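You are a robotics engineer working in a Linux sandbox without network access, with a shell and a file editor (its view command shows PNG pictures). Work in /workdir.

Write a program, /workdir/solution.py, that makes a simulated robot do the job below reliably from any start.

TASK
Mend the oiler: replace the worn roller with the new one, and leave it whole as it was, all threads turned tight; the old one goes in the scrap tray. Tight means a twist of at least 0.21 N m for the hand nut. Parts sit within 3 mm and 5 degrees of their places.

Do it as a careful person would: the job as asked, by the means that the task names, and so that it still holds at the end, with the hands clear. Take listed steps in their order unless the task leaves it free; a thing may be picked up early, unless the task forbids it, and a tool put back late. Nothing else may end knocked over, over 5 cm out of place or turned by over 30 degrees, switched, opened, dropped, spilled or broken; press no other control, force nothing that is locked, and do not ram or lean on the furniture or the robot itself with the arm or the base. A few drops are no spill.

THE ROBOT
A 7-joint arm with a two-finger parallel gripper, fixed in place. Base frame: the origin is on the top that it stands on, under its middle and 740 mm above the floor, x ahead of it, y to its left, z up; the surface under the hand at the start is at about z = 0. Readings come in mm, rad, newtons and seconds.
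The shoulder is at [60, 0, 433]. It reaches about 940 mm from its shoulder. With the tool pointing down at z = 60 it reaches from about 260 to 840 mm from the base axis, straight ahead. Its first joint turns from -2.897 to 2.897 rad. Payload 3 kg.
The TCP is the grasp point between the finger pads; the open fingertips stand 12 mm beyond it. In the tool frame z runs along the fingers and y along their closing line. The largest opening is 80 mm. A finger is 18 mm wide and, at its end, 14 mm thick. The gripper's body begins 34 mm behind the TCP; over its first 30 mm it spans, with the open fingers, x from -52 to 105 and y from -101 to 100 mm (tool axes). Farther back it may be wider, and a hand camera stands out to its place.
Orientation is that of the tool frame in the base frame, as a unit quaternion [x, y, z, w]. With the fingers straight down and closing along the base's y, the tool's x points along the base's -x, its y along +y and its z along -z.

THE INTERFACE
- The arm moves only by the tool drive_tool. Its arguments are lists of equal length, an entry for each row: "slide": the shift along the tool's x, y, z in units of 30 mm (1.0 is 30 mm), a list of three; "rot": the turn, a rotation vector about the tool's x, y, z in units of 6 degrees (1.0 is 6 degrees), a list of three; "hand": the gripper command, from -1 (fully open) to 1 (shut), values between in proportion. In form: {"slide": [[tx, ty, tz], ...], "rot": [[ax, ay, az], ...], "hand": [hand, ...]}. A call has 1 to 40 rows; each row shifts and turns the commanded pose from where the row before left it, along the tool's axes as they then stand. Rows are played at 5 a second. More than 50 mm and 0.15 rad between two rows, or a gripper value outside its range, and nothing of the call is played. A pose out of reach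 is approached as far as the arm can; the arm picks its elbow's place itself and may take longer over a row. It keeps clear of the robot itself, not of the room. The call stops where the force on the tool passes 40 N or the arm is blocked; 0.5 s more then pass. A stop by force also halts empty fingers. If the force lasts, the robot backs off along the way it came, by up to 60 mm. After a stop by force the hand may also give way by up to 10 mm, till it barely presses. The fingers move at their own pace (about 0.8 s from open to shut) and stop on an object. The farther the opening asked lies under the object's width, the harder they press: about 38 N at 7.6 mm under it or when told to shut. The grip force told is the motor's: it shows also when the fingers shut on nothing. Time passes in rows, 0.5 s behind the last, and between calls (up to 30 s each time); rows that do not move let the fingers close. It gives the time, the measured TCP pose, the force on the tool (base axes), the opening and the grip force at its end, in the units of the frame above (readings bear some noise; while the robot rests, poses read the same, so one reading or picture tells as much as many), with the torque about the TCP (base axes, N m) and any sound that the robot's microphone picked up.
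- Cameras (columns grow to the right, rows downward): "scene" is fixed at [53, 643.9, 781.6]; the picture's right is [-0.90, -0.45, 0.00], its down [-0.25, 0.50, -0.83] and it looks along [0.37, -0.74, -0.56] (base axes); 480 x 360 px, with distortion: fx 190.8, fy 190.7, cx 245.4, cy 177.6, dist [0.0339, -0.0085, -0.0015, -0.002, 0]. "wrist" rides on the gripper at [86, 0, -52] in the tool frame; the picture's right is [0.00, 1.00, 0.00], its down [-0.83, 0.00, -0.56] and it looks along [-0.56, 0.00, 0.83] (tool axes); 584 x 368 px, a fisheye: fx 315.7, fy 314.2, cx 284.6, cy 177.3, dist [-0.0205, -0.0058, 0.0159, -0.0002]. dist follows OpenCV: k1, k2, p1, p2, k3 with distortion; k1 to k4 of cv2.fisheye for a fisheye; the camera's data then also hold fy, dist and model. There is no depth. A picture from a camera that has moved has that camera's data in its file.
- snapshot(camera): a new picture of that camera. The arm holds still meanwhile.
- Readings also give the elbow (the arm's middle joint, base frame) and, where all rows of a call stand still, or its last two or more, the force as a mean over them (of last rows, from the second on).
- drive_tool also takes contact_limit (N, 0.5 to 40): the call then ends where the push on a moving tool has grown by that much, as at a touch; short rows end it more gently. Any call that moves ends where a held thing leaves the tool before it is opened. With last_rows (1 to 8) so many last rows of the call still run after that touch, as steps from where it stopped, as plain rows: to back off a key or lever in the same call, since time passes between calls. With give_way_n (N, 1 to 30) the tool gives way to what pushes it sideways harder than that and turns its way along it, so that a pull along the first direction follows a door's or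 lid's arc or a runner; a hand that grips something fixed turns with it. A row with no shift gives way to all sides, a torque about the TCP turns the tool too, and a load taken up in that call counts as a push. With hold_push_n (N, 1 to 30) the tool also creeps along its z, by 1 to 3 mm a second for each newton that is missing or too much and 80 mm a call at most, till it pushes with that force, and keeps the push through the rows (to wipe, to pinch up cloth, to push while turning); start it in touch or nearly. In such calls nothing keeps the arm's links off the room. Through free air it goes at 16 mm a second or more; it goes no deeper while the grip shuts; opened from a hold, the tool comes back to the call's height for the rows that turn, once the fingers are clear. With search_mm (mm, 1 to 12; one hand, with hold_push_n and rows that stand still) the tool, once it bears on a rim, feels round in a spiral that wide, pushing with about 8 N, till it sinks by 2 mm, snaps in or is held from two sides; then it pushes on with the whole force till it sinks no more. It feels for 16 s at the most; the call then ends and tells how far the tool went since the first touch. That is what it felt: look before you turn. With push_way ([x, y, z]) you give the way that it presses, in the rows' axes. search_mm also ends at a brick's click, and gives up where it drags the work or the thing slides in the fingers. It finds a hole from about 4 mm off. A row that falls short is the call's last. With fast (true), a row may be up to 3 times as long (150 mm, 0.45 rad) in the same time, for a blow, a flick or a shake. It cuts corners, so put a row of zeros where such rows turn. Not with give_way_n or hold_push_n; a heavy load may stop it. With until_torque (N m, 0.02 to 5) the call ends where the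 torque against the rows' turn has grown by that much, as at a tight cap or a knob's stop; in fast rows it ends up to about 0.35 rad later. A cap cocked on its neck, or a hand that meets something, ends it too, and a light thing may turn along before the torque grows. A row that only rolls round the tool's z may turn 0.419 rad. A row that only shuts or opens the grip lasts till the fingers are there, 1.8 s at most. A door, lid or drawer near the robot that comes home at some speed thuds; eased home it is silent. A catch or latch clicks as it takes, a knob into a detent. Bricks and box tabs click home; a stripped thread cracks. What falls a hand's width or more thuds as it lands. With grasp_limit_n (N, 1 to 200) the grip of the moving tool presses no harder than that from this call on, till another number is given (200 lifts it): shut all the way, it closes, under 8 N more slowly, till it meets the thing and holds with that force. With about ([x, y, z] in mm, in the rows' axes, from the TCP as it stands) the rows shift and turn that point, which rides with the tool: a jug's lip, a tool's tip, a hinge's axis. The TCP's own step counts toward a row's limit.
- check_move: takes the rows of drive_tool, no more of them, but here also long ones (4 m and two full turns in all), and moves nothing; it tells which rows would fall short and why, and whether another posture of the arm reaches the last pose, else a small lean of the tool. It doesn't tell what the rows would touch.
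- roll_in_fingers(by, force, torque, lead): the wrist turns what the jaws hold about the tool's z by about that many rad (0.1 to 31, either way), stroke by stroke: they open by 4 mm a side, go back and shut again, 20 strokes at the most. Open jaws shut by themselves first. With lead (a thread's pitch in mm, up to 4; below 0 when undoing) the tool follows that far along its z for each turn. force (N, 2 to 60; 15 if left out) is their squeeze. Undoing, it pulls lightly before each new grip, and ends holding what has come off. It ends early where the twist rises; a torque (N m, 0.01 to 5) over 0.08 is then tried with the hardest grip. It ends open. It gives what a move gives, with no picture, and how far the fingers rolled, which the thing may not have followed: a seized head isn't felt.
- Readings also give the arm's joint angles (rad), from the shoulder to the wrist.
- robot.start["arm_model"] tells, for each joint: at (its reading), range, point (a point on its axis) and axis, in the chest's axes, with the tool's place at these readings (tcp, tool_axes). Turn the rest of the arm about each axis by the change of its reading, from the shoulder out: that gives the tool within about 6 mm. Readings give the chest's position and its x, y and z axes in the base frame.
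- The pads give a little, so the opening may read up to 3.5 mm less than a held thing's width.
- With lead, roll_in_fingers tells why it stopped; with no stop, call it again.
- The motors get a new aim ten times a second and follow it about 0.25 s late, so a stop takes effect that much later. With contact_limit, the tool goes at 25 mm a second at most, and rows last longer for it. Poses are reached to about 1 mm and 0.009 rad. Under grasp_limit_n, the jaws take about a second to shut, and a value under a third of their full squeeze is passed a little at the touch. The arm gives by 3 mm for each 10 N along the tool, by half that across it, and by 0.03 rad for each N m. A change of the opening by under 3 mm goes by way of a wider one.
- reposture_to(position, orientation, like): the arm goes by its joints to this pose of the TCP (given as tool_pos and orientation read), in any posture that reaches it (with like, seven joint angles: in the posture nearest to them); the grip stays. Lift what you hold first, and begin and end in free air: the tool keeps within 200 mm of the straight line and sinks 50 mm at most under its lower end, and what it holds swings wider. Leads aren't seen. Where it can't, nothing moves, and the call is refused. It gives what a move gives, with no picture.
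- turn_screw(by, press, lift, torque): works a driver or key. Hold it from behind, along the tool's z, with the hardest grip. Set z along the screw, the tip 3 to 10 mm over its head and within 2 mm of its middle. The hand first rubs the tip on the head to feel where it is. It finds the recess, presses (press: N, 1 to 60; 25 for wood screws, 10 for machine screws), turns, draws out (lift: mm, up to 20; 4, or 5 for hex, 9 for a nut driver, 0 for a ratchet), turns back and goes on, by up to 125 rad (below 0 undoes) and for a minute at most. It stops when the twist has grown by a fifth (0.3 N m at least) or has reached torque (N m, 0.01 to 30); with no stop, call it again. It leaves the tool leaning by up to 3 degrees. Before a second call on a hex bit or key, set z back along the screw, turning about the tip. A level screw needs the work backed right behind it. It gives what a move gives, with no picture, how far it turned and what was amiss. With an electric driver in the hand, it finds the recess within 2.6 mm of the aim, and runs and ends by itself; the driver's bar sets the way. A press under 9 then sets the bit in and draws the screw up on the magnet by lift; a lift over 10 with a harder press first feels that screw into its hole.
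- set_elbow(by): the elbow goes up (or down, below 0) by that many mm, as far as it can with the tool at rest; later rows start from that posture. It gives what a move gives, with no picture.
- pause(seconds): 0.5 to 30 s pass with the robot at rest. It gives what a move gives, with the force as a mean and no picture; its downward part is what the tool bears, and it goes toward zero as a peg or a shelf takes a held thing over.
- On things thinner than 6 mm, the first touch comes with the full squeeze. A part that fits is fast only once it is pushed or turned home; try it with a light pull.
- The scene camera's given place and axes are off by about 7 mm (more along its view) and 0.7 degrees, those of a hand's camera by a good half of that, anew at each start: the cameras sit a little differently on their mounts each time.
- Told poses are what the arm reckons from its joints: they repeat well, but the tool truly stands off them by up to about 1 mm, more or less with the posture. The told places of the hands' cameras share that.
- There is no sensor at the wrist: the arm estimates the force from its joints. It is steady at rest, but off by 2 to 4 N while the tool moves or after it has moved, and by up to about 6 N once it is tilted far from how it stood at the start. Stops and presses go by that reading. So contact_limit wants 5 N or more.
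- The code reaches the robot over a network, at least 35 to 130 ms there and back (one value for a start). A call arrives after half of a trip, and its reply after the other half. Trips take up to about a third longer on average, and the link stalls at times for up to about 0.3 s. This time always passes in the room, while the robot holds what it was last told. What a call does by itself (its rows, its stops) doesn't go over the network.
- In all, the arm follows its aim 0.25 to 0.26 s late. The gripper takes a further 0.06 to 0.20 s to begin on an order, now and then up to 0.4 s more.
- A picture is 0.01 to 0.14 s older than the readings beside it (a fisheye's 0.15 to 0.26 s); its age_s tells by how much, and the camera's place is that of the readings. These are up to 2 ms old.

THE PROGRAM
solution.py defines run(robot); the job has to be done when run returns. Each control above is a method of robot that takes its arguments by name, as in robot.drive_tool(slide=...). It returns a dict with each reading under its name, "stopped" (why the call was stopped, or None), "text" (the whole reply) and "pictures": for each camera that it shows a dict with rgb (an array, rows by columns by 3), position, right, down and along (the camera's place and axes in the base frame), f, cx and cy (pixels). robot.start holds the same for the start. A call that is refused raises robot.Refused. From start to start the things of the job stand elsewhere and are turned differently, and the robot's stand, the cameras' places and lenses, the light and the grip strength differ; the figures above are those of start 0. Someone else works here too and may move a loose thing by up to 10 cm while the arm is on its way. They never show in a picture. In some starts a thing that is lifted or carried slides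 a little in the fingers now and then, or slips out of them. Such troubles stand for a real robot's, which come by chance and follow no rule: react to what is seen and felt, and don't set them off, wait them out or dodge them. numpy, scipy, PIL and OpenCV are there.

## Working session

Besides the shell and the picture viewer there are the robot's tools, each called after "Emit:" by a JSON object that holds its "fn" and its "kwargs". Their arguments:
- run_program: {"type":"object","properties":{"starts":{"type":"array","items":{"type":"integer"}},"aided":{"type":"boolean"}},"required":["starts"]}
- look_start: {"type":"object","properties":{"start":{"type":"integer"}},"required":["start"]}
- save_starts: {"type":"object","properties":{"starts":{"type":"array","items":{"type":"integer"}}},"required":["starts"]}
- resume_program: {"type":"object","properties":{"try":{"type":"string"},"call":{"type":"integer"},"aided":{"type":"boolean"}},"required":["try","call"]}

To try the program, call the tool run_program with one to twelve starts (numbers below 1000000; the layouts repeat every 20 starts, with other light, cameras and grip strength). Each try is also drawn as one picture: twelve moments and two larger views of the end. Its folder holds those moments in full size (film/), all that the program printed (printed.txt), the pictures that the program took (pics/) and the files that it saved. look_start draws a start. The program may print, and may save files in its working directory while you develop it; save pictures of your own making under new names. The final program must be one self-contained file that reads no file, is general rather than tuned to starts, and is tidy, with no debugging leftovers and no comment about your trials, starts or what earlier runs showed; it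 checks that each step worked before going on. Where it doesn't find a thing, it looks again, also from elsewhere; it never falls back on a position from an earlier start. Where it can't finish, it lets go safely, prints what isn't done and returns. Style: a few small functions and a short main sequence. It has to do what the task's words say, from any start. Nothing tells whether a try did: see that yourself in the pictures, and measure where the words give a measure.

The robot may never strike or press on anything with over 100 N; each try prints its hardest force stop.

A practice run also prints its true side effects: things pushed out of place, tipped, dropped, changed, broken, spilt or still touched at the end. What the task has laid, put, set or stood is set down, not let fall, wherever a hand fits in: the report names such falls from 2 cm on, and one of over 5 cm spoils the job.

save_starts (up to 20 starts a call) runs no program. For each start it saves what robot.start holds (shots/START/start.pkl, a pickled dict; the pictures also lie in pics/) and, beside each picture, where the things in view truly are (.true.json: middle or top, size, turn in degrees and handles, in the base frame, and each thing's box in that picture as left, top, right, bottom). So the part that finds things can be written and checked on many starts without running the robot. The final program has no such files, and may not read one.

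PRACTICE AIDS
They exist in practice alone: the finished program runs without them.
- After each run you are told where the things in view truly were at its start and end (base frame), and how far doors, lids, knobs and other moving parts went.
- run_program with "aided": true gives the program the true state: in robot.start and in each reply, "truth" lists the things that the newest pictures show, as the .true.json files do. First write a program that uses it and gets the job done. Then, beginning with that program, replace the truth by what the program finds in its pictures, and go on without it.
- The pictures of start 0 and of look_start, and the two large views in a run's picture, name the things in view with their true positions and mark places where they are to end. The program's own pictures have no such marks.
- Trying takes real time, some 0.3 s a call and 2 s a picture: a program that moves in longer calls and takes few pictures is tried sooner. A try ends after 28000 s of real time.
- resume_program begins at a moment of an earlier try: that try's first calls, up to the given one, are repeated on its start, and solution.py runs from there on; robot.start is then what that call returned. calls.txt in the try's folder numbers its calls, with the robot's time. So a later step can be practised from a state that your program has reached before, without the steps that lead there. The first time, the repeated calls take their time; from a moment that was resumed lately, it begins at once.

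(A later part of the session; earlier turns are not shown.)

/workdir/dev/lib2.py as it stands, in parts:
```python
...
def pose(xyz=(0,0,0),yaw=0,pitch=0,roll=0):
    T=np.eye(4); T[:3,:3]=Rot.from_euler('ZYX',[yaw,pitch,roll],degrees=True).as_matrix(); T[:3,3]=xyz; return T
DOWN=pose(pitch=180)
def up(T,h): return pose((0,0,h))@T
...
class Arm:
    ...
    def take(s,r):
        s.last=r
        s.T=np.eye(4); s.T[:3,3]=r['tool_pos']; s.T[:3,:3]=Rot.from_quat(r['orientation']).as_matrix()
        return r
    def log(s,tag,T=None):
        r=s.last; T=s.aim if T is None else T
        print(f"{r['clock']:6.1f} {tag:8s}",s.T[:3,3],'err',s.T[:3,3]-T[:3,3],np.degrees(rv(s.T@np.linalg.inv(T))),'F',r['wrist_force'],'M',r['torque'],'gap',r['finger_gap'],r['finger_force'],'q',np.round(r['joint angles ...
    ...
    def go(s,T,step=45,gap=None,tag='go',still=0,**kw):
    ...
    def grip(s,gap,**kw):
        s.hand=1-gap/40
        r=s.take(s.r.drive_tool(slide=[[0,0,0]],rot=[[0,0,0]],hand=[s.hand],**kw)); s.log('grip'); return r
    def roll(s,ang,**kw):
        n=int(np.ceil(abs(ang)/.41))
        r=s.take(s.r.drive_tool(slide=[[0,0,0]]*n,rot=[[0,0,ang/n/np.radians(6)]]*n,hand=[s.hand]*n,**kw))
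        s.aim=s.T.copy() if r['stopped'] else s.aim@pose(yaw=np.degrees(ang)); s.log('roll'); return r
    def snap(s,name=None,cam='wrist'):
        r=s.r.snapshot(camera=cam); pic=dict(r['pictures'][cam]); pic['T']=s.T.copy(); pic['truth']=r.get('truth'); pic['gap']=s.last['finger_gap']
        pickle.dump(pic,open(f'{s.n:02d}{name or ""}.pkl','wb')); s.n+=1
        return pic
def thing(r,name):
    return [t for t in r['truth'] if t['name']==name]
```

View /workdir/start0/pics/000_wrist.png

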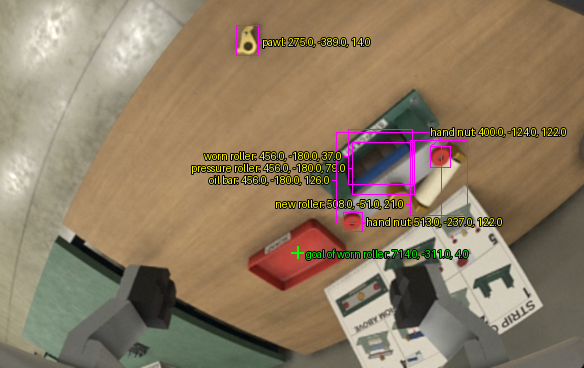

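View /workdir/start0/pics/000_scene.png

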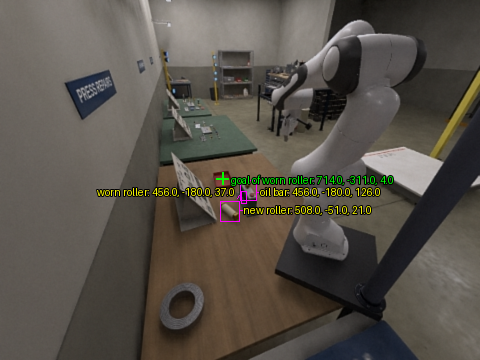

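```bash
cd /workdir && cat dev/e3.py dev/e4.py dev/lib1.py dev/show.py; ls runs/*; cat runs/007_start7/printed.txt | cut -c1-220 | tail -70; ls shots/0 shots/0/pics
```

```text
def run(robot):
    a=Arm(robot)
    O=pose((550,145,0))
    for y,u,v in((0,-60,0),(90,0,-60),(180,60,0),(-90,0,60)):
        a.travel(O@pose((0,0,300),yaw=y)@pose((80,0,0))@pose(pitch=25)@DOWN); a.snap('cal')
    for i,u in enumerate((-80,80)):
        N=O@pose((u,0,128),yaw=-60)@DOWN
        a.travel(up(N,60)); a.grip(44); a.go(up(N,10)); a.go(N); a.snap('nut')
        a.roll(1.5-a.last['joint angles'][6])
        for k in range(6):
            a.grip(0 if k==0 else 22)
            a.roll(-4.6); a.grip(38)
            if k in(0,5): a.snap('nut')
            a.go(up(a.aim,.92)); a.roll(4.6)
        for k in range(3):
            r=a.take(robot.roll_in_fingers(by=-12,force=25,lead=-1.25)); a.aim=a.T.copy(); a.log('rif'); print(r['fingers rolled'],r['stopped'])
            if r['finger_force']>3: break
        else: return
        a.hand=1; a.snap('off')
        a.go(up(a.aim,30)); a.snap('held')
        Q=O@pose((u*.5,-200,14))@DOWN
        a.travel(up(N,60)); a.snap('held'); a.travel(up(Q,170)); a.go(up(Q,10))
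        r=a.go(up(Q,-5),contact_limit=6,step=3)
        a.grip(50); a.snap('laid')
        a.go(up(Q,60)); a.snap('laid'); a.go(up(Q,180))
    a.grip(60)
    B=O@pose((0,0,139))@DOWN
    a.travel(up(B,60)); a.snap('bar'); a.go(B); a.snap('bar'); a.grip(0); a.snap('bar'); a.go(up(B,40),contact_limit=15); a.snap('bar')
    Q=O@pose((0,-140,139-102))@DOWN
    a.go(up(Q,150)); a.snap('bar'); a.go(up(Q,10)); a.go(up(Q,-5),contact_limit=6,step=3); a.grip(70); a.go(up(Q,160)); a.snap('bar')
    a.grip(80)
    for y in (0,90):
        a.travel(O@pose((0,0,200),yaw=y)@pose((80,0,0))@pose(pitch=25)@DOWN); a.snap('open')
    a.travel(O@pose((10,0,150))@pose(pitch=25)@DOWN); a.snap('open')
    B=O@pose((0,0,83))@DOWN
    a.travel(up(B,90)); a.snap('pr'); a.go(up(B,20)); a.go(B,contact_limit=8); a.grip(0); a.snap('pr'); a.go(up(B,70),contact_limit=15); a.snap('pr')
    Q=O@pose((200,-110,83-58))@DOWN
    a.go(up(Q,140)); a.snap('pr'); a.go(up(Q,10)); a.go(up(Q,-5),contact_limit=6,step=3); a.grip(70); a.go(up(Q,80)); a.snap('pr'); a.go(up(Q,160)); a.snap('pr')
    a.grip(80)
    a.travel(O@pose((10,0,150))@pose(pitch=25)@DOWN); a.snap('open2')
    a.travel(O@pose((0,0,200),yaw=0)@pose((80,0,0))@pose(pitch=25)@DOWN); a.snap('open2')
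    a.travel(O@pose((0,0,200),yaw=90)@pose((80,0,0))@pose(pitch=25)@DOWN); a.snap('open2')
    a.travel(O@pose((80,0,150),yaw=90)@pose((-20,0,0))@DOWN); a.snap('open2')
def view(O,yaw,h,tilt=30,x=0):
    C=np.eye(4); C[:3,:3]=np.array([[0,1,0],[-.8264,0,-.5631],[-.5631,0,.8264]]).T; C[:3,3]=[86,0,-52]
    T=pose(yaw=yaw)@pose(pitch=tilt)@DOWN; c=T@C
    T[:3,3]=-c[:3,3]-h*c[:3,2]
    return O@T
def run(robot):
    a=Arm(robot); a.hand=1
    O=pose((550,145,0))
    Q=O@pose((-100,-200,14))@DOWN
    a.go(up(a.aim,20)); a.travel(up(Q,170)); a.go(up(Q,6))
    r=a.go(up(Q,-5),contact_limit=6,step=3)
    a.grip(60); a.go(up(Q,185))
    B=O@pose((0,0,139))@DOWN
    a.travel(up(B,60)); a.snap('bar'); a.go(B); a.snap('bar'); a.grip(0); a.snap('bar'); a.go(up(B,40),contact_limit=15); a.snap('bar')
    Q=O@pose((0,-130,139-102))@DOWN
    a.go(up(Q,150)); a.snap('bar'); a.go(up(Q,10)); a.go(up(Q,-5),contact_limit=6,step=3); a.grip(80); a.go(up(Q,160)); a.snap('bar')
    for y in (0,90):
        a.travel(view(O@pose((0,0,100)),y,170)); a.snap('open')
    B=O@pose((0,0,83))@DOWN
    a.travel(up(B,90)); a.snap('pr'); a.grip(60); a.go(up(B,20)); a.go(B,contact_limit=8); a.grip(0); a.snap('pr'); a.go(up(B,70),contact_limit=15); a.snap('pr')
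    Q=O@pose((200,-110,83-58))@DOWN
    a.go(up(Q,140)); a.snap('pr'); a.go(up(Q,10)); a.go(up(Q,-5),contact_limit=6,step=3); a.grip(80); a.go(up(Q,80)); a.snap('pr'); a.go(up(Q,160)); a.snap('pr')
    a.travel(view(O@pose((0,0,100)),0,170)); a.snap('open2')
    a.travel(view(O@pose((70,0,100)),0,150,34)); a.snap('open2')
    a.travel(view(O@pose((70,0,100)),0,140,-10)); a.snap('open2')
    a.travel(view(O@pose((0,0,100)),90,170)); a.snap('open2')
    a.travel(view(O@pose((70,0,110)),90,150,-30)); a.snap('open2')
    a.go(up(a.aim,80))
    a.travel(view(pose((378,247,21)),-78+90,200,30)); a.snap('new')
    a.travel(view(pose((378,247,21)),102,200,10)); a.snap('new')
    a.go(up(a.aim,80))
    a.travel(view(pose((230,0,50)),0,400,-10)); a.snap('base')
    a.travel(view(pose((230,0,50)),0,400,30)); a.snap('base')
    a.check(pose((900,100,30))@DOWN); a.check(pose((200,100,30))@DOWN);a.check(pose((500,100,30))@DOWN); a.check(pose((77,-232,25),yaw=-56)@DOWN)
import numpy as np, cv2, pickle
from scipy.spatial.transform import Rotation as Rot
np.set_printoptions(suppress=True,precision=2,linewidth=200)
def pose(xyz=(0,0,0),yaw=0,pitch=0,roll=0):
    T=np.eye(4); T[:3,:3]=Rot.from_euler('ZYX',[yaw,pitch,roll],degrees=True).as_matrix(); T[:3,3]=xyz; return T
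DOWN=pose(pitch=180)
def up(T,h): return pose((0,0,h))@T
def rv(R): return Rot.from_matrix(R[:3,:3]).as_rotvec()
class Arm:
    def __init__(s,robot):
        s.r=robot; s.hand=-1; s.take(robot.start); s.aim=s.T.copy(); s.m=robot.start.get('arm_model'); s.n=0
    def take(s,r):
        s.last=r
        s.T=np.eye(4); s.T[:3,3]=r['tool_pos']; s.T[:3,:3]=Rot.from_quat(r['orientation']).as_matrix()
        return r
    def log(s,tag,T=None):
        r=s.last; T=s.aim if T is None else T
        print(f"{r['clock']:6.1f} {tag:8s}",s.T[:3,3],'err',s.T[:3,3]-T[:3,3],np.degrees(rv(s.T@np.linalg.inv(T))),'F',r['wrist_force'],'M',r['torque'],'gap',r['finger_gap'],r['finger_force'],'q',np.round(r['joint angles'],2),(r['stopped'] or '')[:60],r.get('sound',''))
    def fk(s,q):
        m=s.m; R=np.eye(3); t=np.array([0,0,433.]); ax=[];pt=[]
        for a,p,d in zip(np.array(m['axis']),np.array(m['point']),q-np.array(m['at'])):
            ax.append(R@a); pt.append(R@p+t); E=Rot.from_rotvec(a*d).as_matrix(); t=t+R@(p-E@p); R=R@E
        T=np.eye(4); T[:3,:3]=R@np.array(m['tool_axes']).T; T[:3,3]=R@m['tcp']+t
        return T,np.vstack([np.cross(ax,T[:3,3]-np.array(pt)).T/300,np.array(ax).T])
    def ik(s,T):
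        az=np.arctan2(T[1,3],T[0,3]-60); y=T[:3,1]; q7=(az-np.arctan2(-y[0],y[1])+.785+np.pi)%(2*np.pi)-np.pi-.785
        q0=np.array([az,.3,0,2.2,0,.6,q7]); q=q0.copy(); W=np.diag([1,1,.1,1,.3,1,1])
        for i in range(60):
            F,J=s.fk(q); e=np.r_[(T[:3,3]-F[:3,3])/300,rv(T@np.linalg.inv(F))]
            q=q+np.clip(W@J.T@np.linalg.solve(J@W@J.T+1e-4*np.eye(6),e),-.3,.3)
        return q,np.linalg.norm(e)
    def travel(s,T):
        q,e=s.ik(T)
        s.take(s.r.reposture_to(position=T[:3,3].tolist(),orientation=Rot.from_matrix(T[:3,:3]).as_quat().tolist(),like=q.tolist())); s.aim=T.copy(); s.log('travel'); print('       like',q,e)
    def go(s,T,step=40,gap=None,tag='go',still=0,**kw):
        if gap is not None: s.hand=1-gap/40
        D=np.linalg.inv(s.aim)@T; w=rv(D); d=D[:3,3]
        n=int(max(1,np.ceil(np.linalg.norm(d)/step),np.ceil(np.linalg.norm(w)/.13)))
        sl=[(Rot.from_rotvec(-w*i/n).apply(d)/n/30).tolist() for i in range(n)]+[[0,0,0]]*still; ro=[(w/n/np.radians(6)).tolist()]*n+[[0,0,0]]*still
        r=s.take(s.r.drive_tool(slide=sl,rot=ro,hand=[s.hand]*len(sl),**kw))
        s.aim=s.T.copy() if r['stopped'] or 'out of reach' in r['text'] or 'hold_push_n' in kw or 'give_way_n' in kw else T.copy()
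        s.log(tag,T); return r
    def grip(s,gap,**kw):
        s.hand=1-gap/40
        r=s.take(s.r.drive_tool(slide=[[0,0,0]],rot=[[0,0,0]],hand=[s.hand],**kw)); s.log('grip'); return r
    def roll(s,ang,**kw):
        n=int(np.ceil(abs(ang)/.41))
        r=s.take(s.r.drive_tool(slide=[[0,0,0]]*n,rot=[[0,0,ang/n/np.radians(6)]]*n,hand=[s.hand]*n,**kw))
        s.aim=s.T.copy() if r['stopped'] else s.aim@pose(yaw=np.degrees(ang)); s.log('roll'); return r
    def snap(s,name=None,cam='wrist'):
        r=s.r.snapshot(camera=cam); pic=dict(r['pictures'][cam]); pic['T']=s.T.copy(); pic['truth']=r.get('truth'); pic['gap']=s.last['finger_gap']
        pickle.dump(pic,open(f'{s.n:02d}{name or ""}.pkl','wb')); s.n+=1
        return pic
def thing(r,name):
    return [t for t in r['truth'] if t['name']==name]
import sys,pickle,cv2,numpy as np
# show.py out scale cols files...
out,sc,cols=sys.argv[1],float(sys.argv[2]),int(sys.argv[3])
ims=[]
for f in sys.argv[4:]:
    im=pickle.load(open(f,'rb'))['rgb'][...,::-1].copy() if f.endswith('pkl') else cv2.imread(f)
    im=cv2.resize(im,None,fx=sc,fy=sc,interpolation=cv2.INTER_CUBIC); cv2.putText(im,f.split('/')[-1][:-4],(5,20),0,.6,(0,255,255),2); ims.append(im)
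H=max(i.shape[0] for i in ims);W=max(i.shape[1] for i in ims)
ims=[np.pad(i,((0,H-i.shape[0]),(0,W-i.shape[1]),(0,0))) for i in ims]
while len(ims)%cols: ims.append(np.zeros_like(ims[0]))
cv2.imwrite(out,np.vstack([np.hstack(ims[i:i+cols]) for i in range(0,len(ims),cols)]))
runs/002_start1:
pics

runs/003_start7:
calls.txt
film
film.png
h0.pkl
h1.pkl
h2.pkl
o0.pkl
o1.pkl
o2.pkl
o3.pkl
pics
printed.txt
solution.py

runs/004_start7:
calls.txt
film
film.png
n0a.pkl
n0b.pkl
n0c0.pkl
n0c1.pkl
n0c2.pkl
n0c3.pkl
n0c4.pkl
n0d.pkl
n0e.pkl
n0f.pkl
n1a.pkl
n1b.pkl
n1c0.pkl
n1c1.pkl
n1c2.pkl
n1d.pkl
n1e.pkl
n1f.pkl
pics
printed.txt
solution.py

runs/005_start7:
00cal.pkl
01cal.pkl
02cal.pkl
03cal.pkl
04nut.pkl
05nut.pkl
06nut.pkl
07off.pkl
08held.pkl
09held.pkl
10laid.pkl
11laid.pkl
12nut.pkl
13nut.pkl
14nut.pkl
15off.pkl
16held.pkl
17held.pkl
calls.txt
film
film.png
pics
printed.txt
solution.py

runs/006_start7:
00bar.pkl
01bar.pkl
02bar.pkl
03bar.pkl
04bar.pkl
05bar.pkl
06open.pkl
07open.pkl
08pr.pkl
09pr.pkl
10pr.pkl
11pr.pkl
12pr.pkl
13pr.pkl
14open2.pkl
15open2.pkl
16open2.pkl
17open2.pkl
18open2.pkl
19new.pkl
20new.pkl
calls.txt
film
film.png
pics
printed.txt
solution.py

runs/007_start7:
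00p0_0.pkl
01s0_0.pkl
02p10_12.pkl
03s10_12.pkl
04p20_22.pkl
05s20_22.pkl
06p20_33.pkl
07s20_33.pkl
08p25_28.pkl
09s25_28.pkl
10p25_35.pkl
11s25_35.pkl
12p30_30.pkl
13s30_30.pkl
14p30_35.pkl
15s30_35.pkl
16w.pkl
17w.pkl
18w.pkl
19w.pkl
20w.pkl
21w.pkl
calls.txt
film
film.png
pics
printed.txt
solution.py
wrist_force: [0.1, 1.9, 0.5]
torque: [0.02, 0.07, 0.05]
finger_gap: 79.6
finger_force: 0.2
joint angles: [-0.164, 0.284, 0.431, 2.354, -0.225, 0.546, 0.449]
elbow: [224.1, 7.9, 715.1]
out of reach, approached as far as the arm can: row 1
chest position: [-0.0, 0.2, 432.9]
chest axes: [[1.0, 0.0, 0.0], [0.0, 1.0, 0.0], [0.0, 0.0, 1.0]]
CHECK [900. 100.  30.] {'stopped': None, 'text': 'would fall short: row 3 (row 3: the arm is stretched; short by 69.0 mm and 0.0 rad; no clear posture reaches the last pose from here)', 'would fall short': 'row 3 (row 3:
CHECK [200. 100.  30.] {'stopped': None, 'text': "would fall short: row 3 (row 3: the arm would meet the robot's body; short by 51.0 mm and 0.0 rad; no clear posture reaches the last pose from here; it does with the tool
CHECK [500. 100.  30.] {'stopped': None, 'text': 'every row is in reach', 'every row is in reach': '', 'pictures': {}}
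CHECK [  77. -232.   25.] {'stopped': None, 'text': 'every row is in reach', 'every row is in reach': '', 'pictures': {}}
 287.0 grip     [550.7 144.4 219.8] err [ 0.   0.  -0.1] [-0.  0. -0.] F [0.3, 2.2, 0.6] M [-0.02, 0.01, -0.02] gap 55.4 0.1 q [-0.16  0.28  0.43  2.35 -0.22  0.55  0.45]  
 288.2 go       [550.6 145.5 118.6] err [0.6 0.5 0.6] [-0.11 -0.    0.34] F [0.2, -0.1, -1.3] M [0.23, -0.09, -0.09] gap 55.4 0.0 q [-0.03  0.55  0.26  2.3  -0.42  0.34  0.59]  
 291.1 0,0      [550.3 144.9  69.3] err [ 0.3 -0.1 29.3] [-0.11  0.23  0.34] F [-1.7, 0.7, 1.8] M [-0.01, 0.11, -0.12] gap 55.4 0.1 q [ 0.01  0.68  0.2   2.24 -0.5   0.27  0.65] stopped in row 10: the force on the tool c
 292.3 go       [549.  145.7 117.8] err [-1.   0.7 -0.2] [-0.   -0.34 -0.23] F [-0.5, 0.7, 0.4] M [0.0, -0.36, 0.07] gap 55.4 0.0 q [-0.04  0.55  0.27  2.3  -0.44  0.33  0.61]  
 293.3 go       [537.7 146.2 117.8] err [-0.3  1.2 -0.2] [-0.01 -0.36 -0.11] F [1.1, -1.0, 1.9] M [0.5, 0.21, -0.12] gap 55.4 0.1 q [-0.13  0.57  0.38  2.24 -0.32  0.56  0.49]  
 296.8 10,12    [537.6 145.2  55.5] err [-0.4  0.2 15.5] [-0.01 -0.13 -0.11] F [0.8, 0.5, 0.5] M [0.02, -0.01, -0.15] gap 55.4 0.0 q [-0.06  0.73  0.29  2.17 -0.37  0.46  0.52] stopped in row 12: the force on the tool ch
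 298.1 go       [537.4 145.5 117.6] err [-0.6  0.5 -0.4] [-0.01 -0.24 -0.11] F [1.3, 0.6, -0.1] M [0.09, 0.2, -0.12] gap 55.4 0.0 q [-0.12  0.57  0.36  2.24 -0.3   0.55  0.48]  
 299.1 go       [527.5 145.6 118.7] err [-0.5  0.6  0.7] [ 0.23 -0.08 -0.04] F [0.5, 0.2, 0.9] M [0.06, 0.13, -0.07] gap 55.4 0.0 q [-0.16  0.61  0.41  2.14 -0.22  0.78  0.41]  
 302.9 20,22    [528.  145.   45.1] err [0.  0.  5.1] [ 0.23  0.15 -0.04] F [0.8, 1.6, 1.6] M [-0.05, 0.06, -0.01] gap 55.4 0.0 q [-0.09  0.8   0.33  2.06 -0.27  0.68  0.43] stopped in row 13: the force on the tool chang
 304.2 go       [528.1 144.9 118.2] err [ 0.1 -0.1  0.2] [-0.27 -0.42 -0.19] F [1.3, 0.3, 0.4] M [0.14, 0.08, -0.11] gap 55.4 0.1 q [-0.13  0.61  0.39  2.14 -0.21  0.78  0.41]  
 305.0 go       [516.7 145.4 117.8] err [-0.3  0.4 -0.2] [-0.25 -0.19 -0.07] F [0.8, -0.8, 0.9] M [0.22, 0.11, -0.32] gap 55.4 0.0 q [-0.14  0.59  0.4   2.18 -0.21  0.76  0.41]  
 308.9 20,33    [518.1 145.4  42.7] err [1.1 0.4 2.7] [-0.25 -0.08 -0.07] F [-0.7, -0.1, 3.5] M [0.11, -0.02, -0.09] gap 55.4 0.1 q [-0.07  0.78  0.32  2.1  -0.26  0.65  0.44] stopped in row 13: the force on the tool cha
 310.1 go       [517.  144.  118.1] err [ 0.  -1.   0.1] [ 0.23 -0.55 -0.04] F [0.6, 1.3, 0.8] M [0.11, 0.02, -0.14] gap 55.4 0.0 q [-0.13  0.59  0.39  2.19 -0.19  0.75  0.39]  
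 310.9 go       [521.7 144.5 117.6] err [-0.3 -0.5 -0.4] [ 0.11 -0.51 -0.02] F [0.6, -1.0, 2.1] M [0.12, 0.06, -0.12] gap 55.4 0.1 q [-0.13  0.63  0.39  2.1  -0.17  0.88  0.37]  
 315.0 25,28    [521.8 144.2  40.7] err [-0.2 -0.8  0.7] [ 0.11 -0.4  -0.02] F [1.3, 0.6, 2.7] M [0.01, 0.15, 0.02] gap 55.4 0.0 q [-0.08  0.82  0.32  2.02 -0.22  0.77  0.39] stopped in row 13: the force on the tool chan
 316.2 go       [521.7 145.2 117.9] err [-0.3  0.2 -0.1] [ 0.22 -0.18 -0.05] F [1.5, -0.2, 0.4] M [0.03, 0.3, -0.35] gap 55.4 0.0 q [-0.12  0.63  0.38  2.09 -0.15  0.88  0.36]  
 317.0 go       [515.  145.8 117.4] err [ 0.   0.8 -0.6] [ 0.22  0.07 -0.05] F [0.7, -0.5, 1.0] M [0.16, 0.03, -0.29] gap 55.4 0.0 q [-0.12  0.62  0.38  2.12 -0.15  0.87  0.36]  
 320.7 25,35    [515.1 145.8  40.7] err [0.1 0.8 0.7] [ 0.11  0.07 -0.02] F [-0.7, 0.8, 1.0] M [-0.18, -0.33, 0.01] gap 55.4 0.0 q [-0.07  0.81  0.31  2.04 -0.2   0.76  0.38]  
 321.9 go       [514.8 145.5 119.2] err [-0.2  0.5  1.2] [ 0.22 -0.04 -0.05] F [0.8, -1.0, -0.3] M [0.22, 0.05, -0.07] gap 55.4 0.1 q [-0.11  0.61  0.37  2.12 -0.14  0.87  0.36]  
 322.6 go       [519.5 145.7 118.4] err [-0.5  0.7  0.4] [-0.11  0.02  0.03] F [0.2, -0.8, 0.7] M [0.25, -0.21, -0.19] gap 55.4 0.0 q [-0.1   0.67  0.37  2.03 -0.12  1.    0.34]  
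 326.6 30,30    [520.1 145.4  43.6] err [0.1 0.4 3.6] [-0.14 -0.2  -0.08] F [-0.1, -0.3, 3.0] M [-0.15, 0.03, -0.28] gap 55.4 0.1 q [-0.08  0.85  0.33  1.95 -0.18  0.9   0.37] stopped in row 13: the force on the tool cha
 327.7 go       [520.3 145.4 118.3] err [0.3 0.4 0.3] [-0.1   0.38  0.5 ] F [0.2, -0.3, 0.9] M [0.08, 0.1, -0.15] gap 55.4 0.2 q [-0.11  0.67  0.38  2.02 -0.13  1.01  0.34]  
 328.5 go       [515.  145.5 118. ] err [0.  0.5 0. ] [-0.1   0.49  0.5 ] F [0.3, -0.1, 1.9] M [0.19, -0.15, -0.27] gap 55.4 0.0 q [-0.11  0.67  0.38  2.04 -0.13  1.    0.34]  
 332.4 30,35    [514.9 145.3  44.1] err [-0.1  0.3  4.1] [-0.1   0.27  0.5 ] F [-0.6, 0.4, 3.9] M [0.08, -0.11, -0.13] gap 55.4 0.0 q [-0.07  0.84  0.32  1.96 -0.17  0.9   0.35] stopped in row 13: the force on the tool c
 333.6 go       [514.6 145.2 118.3] err [-0.4  0.2  0.3] [-0.03  0.16 -0.11] F [1.0, -0.1, 1.4] M [0.13, 0.04, -0.09] gap 55.4 0.1 q [-0.1   0.66  0.37  2.04 -0.12  1.    0.34]  
 334.6 go       [515.1 144.8  52.9] err [ 0.1 -0.2 -0.1] [ 0.33  0.27 -0.09] F [0.2, 0.7, 1.1] M [-0.05, -0.01, 0.0] gap 55.4 0.1 q [-0.07  0.82  0.32  1.98 -0.15  0.9   0.34]  
 335.9 go       [515.  144.9  44.2] err [ 0.  -0.1  1.2] [ 0.33  0.02 -0.09] F [0.0, 0.3, 3.1] M [0.04, -0.05, -0.05] gap 55.4 0.0 q [-0.06  0.84  0.31  1.97 -0.16  0.88  0.34] stopped in row 1: the force on the tool cha
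 337.7 grip     [515.  144.9  44.1] err [ 0.   0.  -0.1] [ 0.   -0.11 -0.  ] F [0.1, 1.3, 2.5] M [-0.21, -0.19, -0.07] gap 39.7 39.0 q [-0.06  0.84  0.31  1.97 -0.16  0.88  0.34]  
 342.3 go       [514.5 144.9 143. ] err [-0.5 -0.1  0. ] [-0.06  0.02 -0.22] F [1.1, 0.0, -3.5] M [0.1, 0.28, -0.24] gap 39.7 38.8 q [-0.1   0.6   0.37  2.06 -0.09  1.03  0.33]  
 353.0 pause    [514.5 144.9 142.9] err [-0.5 -0.1 -0.1] [-0.06  0.02 -0.22] F [0.8, -0.8, -2.5] M [0.27, 0.32, -0.28] gap 39.7 38.9 q [-0.1   0.6   0.37  2.06 -0.09  1.03  0.33]  
[{'name': 'worn roller', 'centre': [550.0, 145.0, 136.0], 'size': [140.0, 40.0, 42.0], 'yaw': 0.0, 'tilt': 0, 'foot_top_z': [114.0, 157.0]}]
 354.2 go       [514.5 145.3 192.8] err [-0.5  0.3 -0.2] [ 0.05  0.13 -0.25] F [0.5, 0.1, -1.8] M [-0.03, 0.01, -0.11] gap 39.7 38.5 q [-0.12  0.48  0.39  2.08 -0.04  1.12  0.31]  
 355.2 go       [514.   85.6 192.5] err [-1.   0.6 -0.5] [ 0.05  0.13 -0.25] F [1.0, 1.3, -1.9] M [-0.19, -0.03, -0.03] gap 39.7 38.6 q [-0.19  0.45  0.35  2.13 -0.07  1.11  0.22]  
 356.2 go       [515.2 145.2 193.4] err [0.2 0.2 0.4] [-0.03  0.02 -0.11] F [0.4, 0.7, -1.8] M [-0.1, -0.01, -0.33] gap 39.7 38.7 q [-0.11  0.48  0.38  2.08 -0.04  1.12  0.31]  
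 357.3 go       [514.6 145.3 115. ] err [-0.4  0.3  0. ] [-0.06  0.13 -0.22] F [0.0, 0.1, 0.0] M [-0.09, -0.15, -0.2] gap 39.7 38.7 q [-0.1   0.66  0.36  2.04 -0.11  0.99  0.34]  
[{'name': 'worn roller', 'centre': [550.0, 145.0, 108.0], 'size': [140.0, 40.0, 42.0], 'yaw': 0.0, 'tilt': 0, 'foot_top_z': [86.0, 129.0]}]
 361.3 go       [514.6 145.   44. ] err [-0.4  0.   4. ] [-0.06 -0.09 -0.22] F [-1.1, -0.2, -1.1] M [-0.09, -0.08, -0.26] gap 39.7 38.4 q [-0.05  0.83  0.3   1.97 -0.15  0.88  0.35] stopped in row 15: the force on the to
[{'name': 'worn roller', 'centre': [550.0, 145.0, 37.0], 'size': [140.0, 40.0, 42.0], 'yaw': 0.0, 'tilt': 0, 'foot_top_z': [16.0, 58.0]}]
 362.5 go       [515.1 145.2 114.7] err [ 0.1  0.2 -0.3] [-0.06  0.13 -0.22] F [-0.3, 0.9, -2.2] M [0.04, 0.09, -0.18] gap 39.7 38.9 q [-0.08  0.66  0.35  2.04 -0.1   0.99  0.33]  
 363.3 go       [514.9 145.3 113.5] err [-0.6  0.3  0.5] [-0.03 -0.09 -0.11] F [-2.0, 0.6, -1.3] M [-0.11, -0.08, -0.13] gap 39.7 39.3 q [-0.08  0.66  0.35  2.04 -0.1   0.98  0.33]  
 364.9 du0.5    [515.  144.8 102.4] err [-0.5 -0.2  4.4] [-0.06  0.13 -0.22] F [-4.2, -1.1, -0.8] M [0.17, 0.02, -0.18] gap 39.7 38.5 q [-0.08  0.69  0.34  2.03 -0.11  0.97  0.33] stopped in row 5: the force on the tool 
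 365.7 go       [515.2 144.9 112.2] err [-0.3 -0.1 -0.8] [-0.22  0.27  0.06] F [-2.2, 0.4, -4.9] M [-0.11, 0.33, -0.36] gap 39.7 38.8 q [-0.08  0.67  0.34  2.04 -0.11  0.99  0.33]  
 366.5 go       [515.2 144.9 112.3] err [-0.8 -0.1 -0.7] [-0.22  0.27  0.06] F [-2.1, 0.8, -4.2] M [-0.2, 0.4, -0.22] gap 39.7 39.1 q [-0.08  0.67  0.34  2.04 -0.11  0.99  0.33]  
 367.6 du1      [515.2 145.3 112.5] err [-0.8  0.3 14.5] [-0.28  0.02 -0.16] F [-4.1, -1.2, -0.6] M [-0.05, -0.1, -0.27] gap 39.7 38.9 q [-0.08  0.67  0.34  2.04 -0.1   0.98  0.34] stopped in row 2: the force on the tool
 368.3 go       [515.2 144.8 112.5] err [-0.8 -0.2 -0.5] [0.14 0.02 0.08] F [-7.9, -1.2, -0.2] M [0.29, 0.09, -0.15] gap 39.7 39.6 q [-0.08  0.67  0.34  2.04 -0.1   0.98  0.32]  
 369.1 go       [515.2 145.  112.4] err [-1.3  0.  -0.6] [0.14 0.02 0.08] F [-8.7, -2.5, 0.2] M [0.01, -0.16, -0.54] gap 39.7 38.5 q [-0.08  0.67  0.34  2.04 -0.1   0.98  0.33]  
 370.6 du1.5    [514.9 145.2 105.8] err [-1.6  0.2  7.8] [-0.   -0.34  0.  ] F [-4.1, -0.6, -1.0] M [0.05, 0.0, -0.12] gap 39.7 38.6 q [-0.08  0.68  0.34  2.04 -0.11  0.96  0.33] stopped in row 4: the force on the tool c
 371.4 go       [515.2 145.  112.1] err [-1.3  0.  -0.9] [-0.    0.38  0.  ] F [-4.9, 0.2, -4.0] M [-0.03, 0.09, -0.28] gap 39.7 38.6 q [-0.08  0.67  0.34  2.04 -0.1   0.99  0.33]  
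 372.1 go       [515. 145. 113.] err [0.5 0.  0. ] [-0.   -0.09  0.  ] F [0.7, 0.1, -4.1] M [-0.03, 0.14, -0.37] gap 39.7 39.1 q [-0.08  0.66  0.34  2.04 -0.1   0.98  0.33]  
 373.7 du-0.5   [513.9 144.9  97.8] err [-0.6 -0.1 -0.2] [-0.    0.02  0.  ] F [-0.2, -0.7, -1.7] M [-0.05, -0.1, -0.22] gap 39.7 38.8 q [-0.07  0.7   0.33  2.03 -0.11  0.96  0.33]  
 374.5 go       [514.8 144.7 112.6] err [ 0.3 -0.3 -0.4] [-0.    0.02  0.  ] F [0.1, -0.5, -1.9] M [0.09, 0.06, -0.22] gap 39.7 39.1 q [-0.08  0.66  0.34  2.04 -0.1   0.98  0.33]  
 375.3 go       [514.4 144.7 112.3] err [ 0.4 -0.3 -0.7] [-0.    0.02  0.  ] F [0.1, 0.4, -1.8] M [-0.04, 0.07, -0.03] gap 39.7 38.8 q [-0.08  0.66  0.34  2.04 -0.1   0.98  0.33]  
 376.9 du-1     [513.8 145.3  97.8] err [-0.2  0.3 -0.2] [ 0.11 -0.09 -0.03] F [1.9, -0.8, -2.0] M [-0.01, 0.07, -0.3] gap 39.7 38.5 q [-0.07  0.7   0.33  2.03 -0.11  0.95  0.33]  
 377.7 go       [513.8 145.2 112.7] err [-0.2  0.2 -0.3] [ 0.11 -0.09 -0.03] F [1.1, 0.9, -1.8] M [0.02, 0.31, -0.25] gap 39.7 39.4 q [-0.08  0.66  0.34  2.05 -0.1   0.98  0.32]  
 378.4 go       [513.8 145.1 112.5] err [ 0.3  0.1 -0.5] [ 0.11 -0.09 -0.03] F [1.7, 1.3, -1.5] M [-0.06, 0.32, -0.1] gap 39.7 38.8 q [-0.08  0.66  0.34  2.05 -0.1   0.98  0.32]  
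 380.0 du-1.5   [513.9 144.8  98.2] err [ 0.4 -0.2  0.2] [-0.   -0.09  0.  ] F [3.8, 0.7, -1.0] M [-0.07, 0.06, -0.11] gap 39.7 38.3 q [-0.07  0.7   0.33  2.04 -0.11  0.96  0.33]  
 380.8 go       [513.8 144.7 112.6] err [ 0.3 -0.3 -0.4] [-0.   -0.09  0.  ] F [2.9, 0.0, -3.2] M [-0.1, 0.13, -0.25] gap 39.7 38.7 q [-0.07  0.66  0.34  2.05 -0.1   0.98  0.32]  
shots/0:
pics
start.pkl

shots/0/pics:
000_scene.json
000_scene.png
000_scene.true.json
000_wrist.json
000_wrist.png
000_wrist.true.json
```

```bash
cd /workdir && python3 dev/show.py pics/a.png 1.1 3 runs/005_start7/00cal.pkl runs/005_start7/01cal.pkl runs/005_start7/04nut.pkl runs/005_start7/08held.pkl runs/005_start7/11laid.pkl runs/006_start7/01bar.pkl runs/006_start7/04bar.pkl runs/006_start7/06open.pkl runs/006_start7/10pr.pkl runs/006_start7/19new.pkl runs/007_start7/16w.pkl runs/007_start7/17w.pkl; python3 dev/show.py pics/b.png 0.66 5 $(for i in $(seq 0 19); do echo shots/$i/pics/000_wrist.png; done)
```

```text
(no output)
```

View /workdir/pics/a.png

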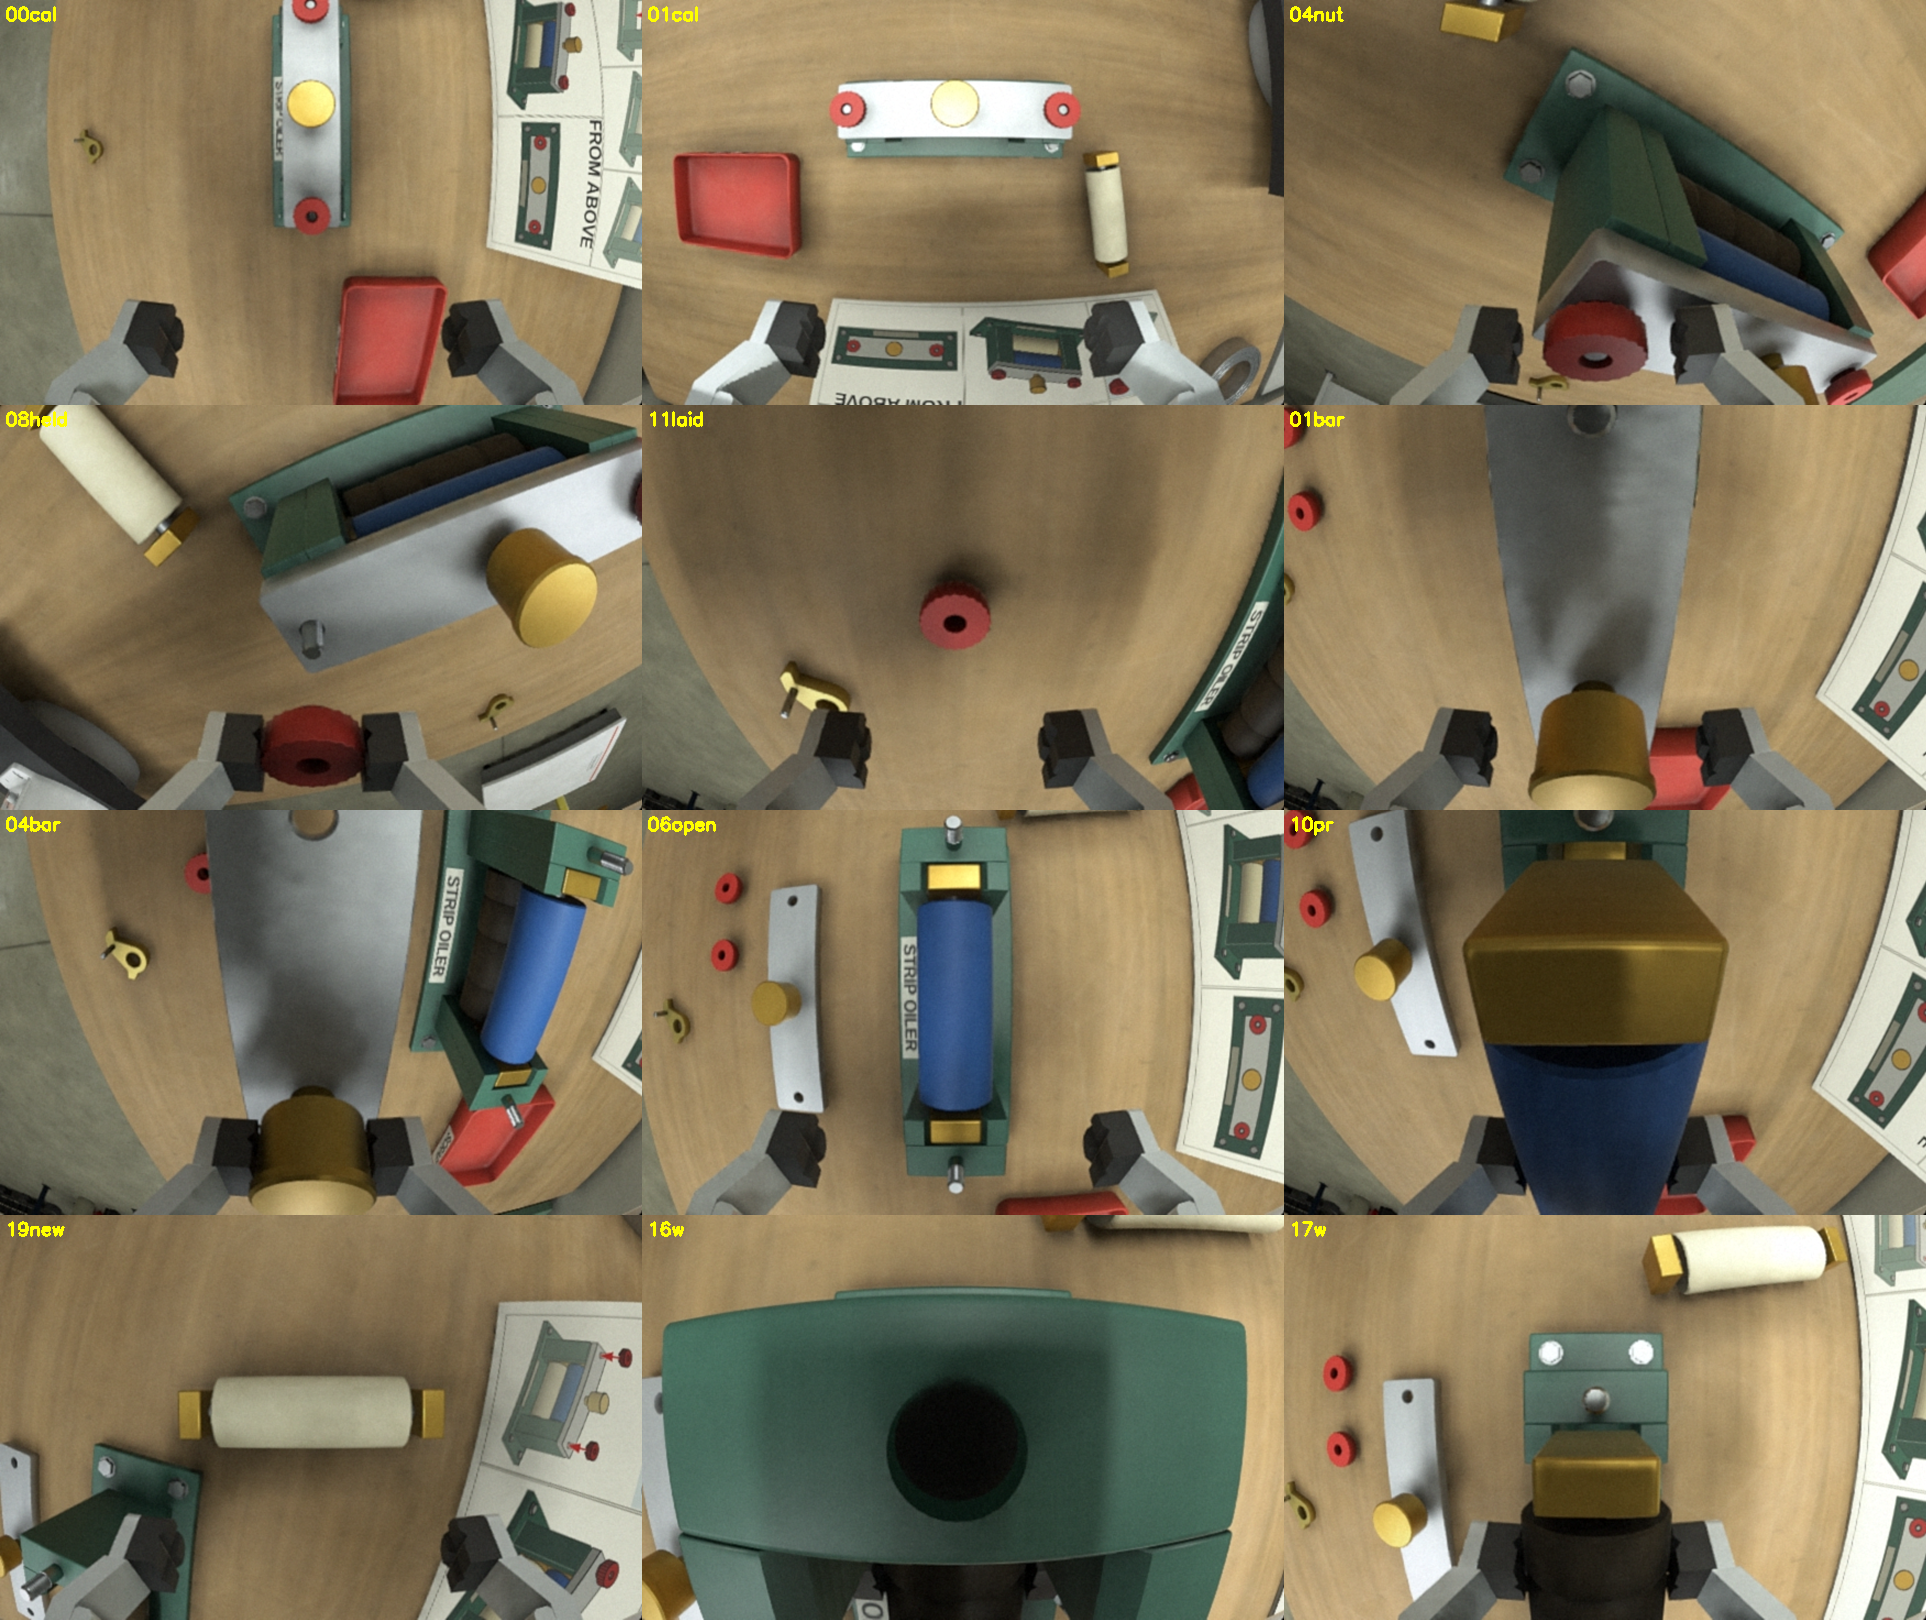

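View /workdir/pics/b.png

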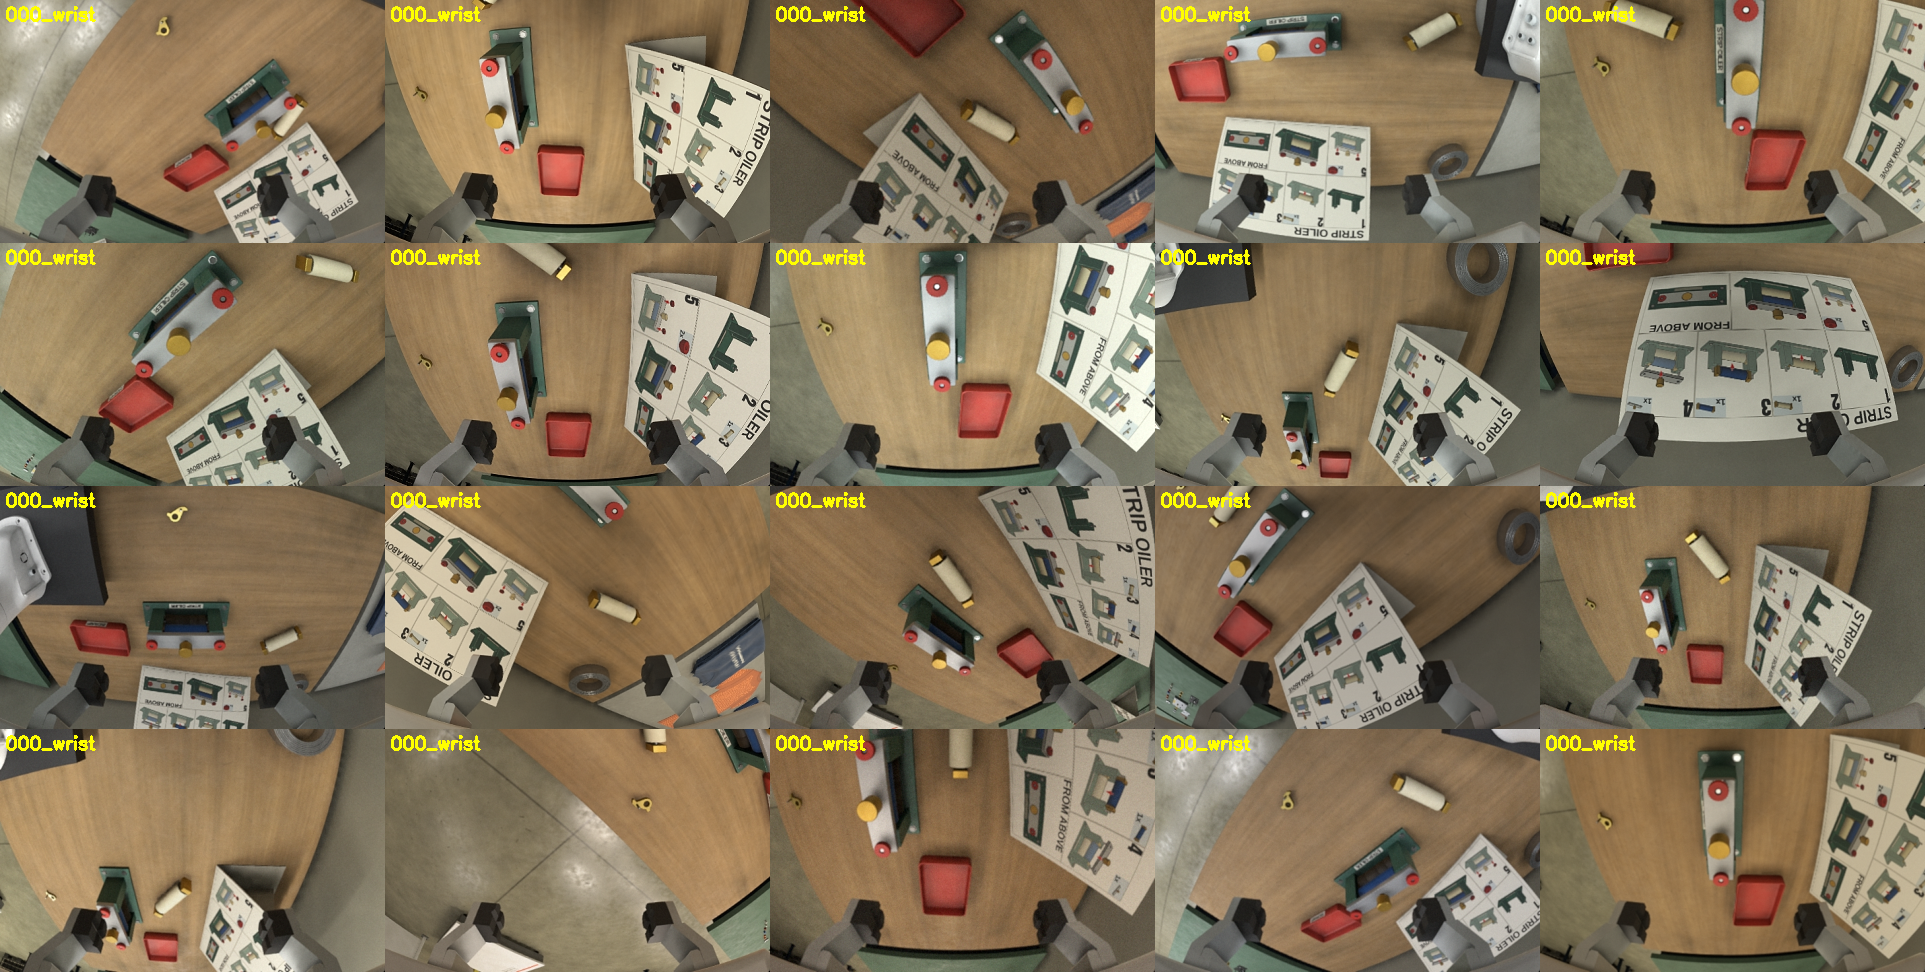

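```bash
cd /workdir && cat > dev/e6.py <<'EOF'
def tr(r,name): print('   truth',[(t['centre'],t['yaw'],t['tilt']) for t in thing(r,name)])
def run(robot):
    a=Arm(robot); a.hand=-1
    O=pose((550,145,0))
    def settle(T):
        a.go(T); e=T@np.linalg.inv(a.T); a.go(T,tag='again')
    a.go(up(a.T,80))
    G=pose((15,0,5))@pose(pitch=-20)@pose(roll=180)
    P=pose((750,34.5,21),yaw=180)
    a.go(up(P@G,170),gap=60); a.go(up(P@G,20)); a.go(P@G,step=10); a.grip(0); a.snap('pr'); a.go(up(P@G,170)); a.snap('pr')
    Q=O@pose((0,0,79),yaw=180)@G
    a.go(up(Q,110)); a.go(up(Q,50)); a.snap('pr'); tr(robot.snapshot(camera='wrist'),'pressure roller')
    for du,dv in((1,0),(1.6,0),(-1,0),(-1.6,0),(0,2),(0,3.5)):
        D=pose((du,dv,0))
        a.go(D@up(Q,50)); a.go(D@up(Q,34),contact_limit=8,step=3,tag=f'{du},{dv}'); a.go(D@up(Q,50))
    D=pose((2,0,0)); a.go(D@up(Q,46))
    r=a.take(robot.drive_tool(slide=[[0,0,0]]*2,rot=[[0,0,0]]*2,hand=[1]*2,hold_push_n=8,search_mm=3,push_way=(a.T[:3,:3].T@[0,0,-1]).tolist())); print(r['text']); a.aim=a.T.copy(); a.log('search'); tr(robot.snapshot(camera='wrist'),'pressure roller')
    a.go(up(a.T,Q[2,3]-2-a.T[2,3]),contact_limit=10,step=4); a.snap('pr'); tr(robot.snapshot(camera='wrist'),'pressure roller')
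    a.grip(60); a.go(up(Q,110)); a.snap('open'); tr(robot.snapshot(camera='wrist'),'pressure roller')
    B=pose((550.5,16,37))@DOWN
    a.go(up(B,160)); a.go(up(B,20)); a.go(B,step=10); a.grip(0); a.snap('bar'); a.go(up(B,160))
    Q=O@pose((0,0,139))@DOWN
    a.go(up(Q,58)); a.go(up(Q,30)); a.snap('bar'); tr(robot.snapshot(camera='wrist'),'oil bar')
    for du,dv in((1,0),(2,0),(-1,0),(-2,0),(0,1),(0,2),(0,-2)):
        D=pose((du,dv,0))
        a.go(D@up(Q,30)); a.go(D@up(Q,15),contact_limit=8,step=3,tag=f'{du},{dv}'); a.go(D@up(Q,30))
    a.go(up(Q,30)); a.go(up(Q,-2),contact_limit=10,step=3); a.snap('bar'); tr(robot.snapshot(camera='wrist'),'oil bar')
    a.grip(60); a.go(up(Q,60)); a.snap('bar'); tr(robot.snapshot(camera='wrist'),'oil bar')
    N=pose((510,-55,14))@DOWN
    a.go(up(N,180)); a.go(up(N,40)); a.snap('nut'); r=robot.snapshot(camera='wrist'); tr(r,'hand nut')
    a.go(up(N,10),gap=44); a.go(up(N,.5),step=5); a.grip(0); a.go(up(N,170)); a.snap('nut')
    Q=O@pose((-80,0,141.5))@DOWN
    a.go(up(Q,40)); a.roll(-3.2-a.last['joint angles'][6]); Q=up(a.aim,-40)
    a.go(up(Q,6)); a.snap('nut'); a.go(up(Q,-6),contact_limit=6,step=2,tag='touch'); a.snap('nut'); tr(robot.snapshot(camera='wrist'),'hand nut')
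    z=[[0,0,0]]
    for k in range(2):
        r=a.take(robot.drive_tool(slide=z*12,rot=[[0,0,3.9]]*12,hand=[1]*12,hold_push_n=5,until_torque=.3)); a.aim=a.T.copy(); a.log('turn'); print(r['text']); tr(robot.snapshot(camera='wrist'),'hand nut')
        a.go(up(a.aim,3),contact_limit=8,step=1.5,tag='pull'); a.go(up(a.aim,-3)); 
        a.grip(38); a.snap('nut'); a.roll(-3.2-a.last['joint angles'][6]); a.grip(0)
EOF
cat dev/lib2.py dev/e6.py > solution.py
```

```text
(no output)
```

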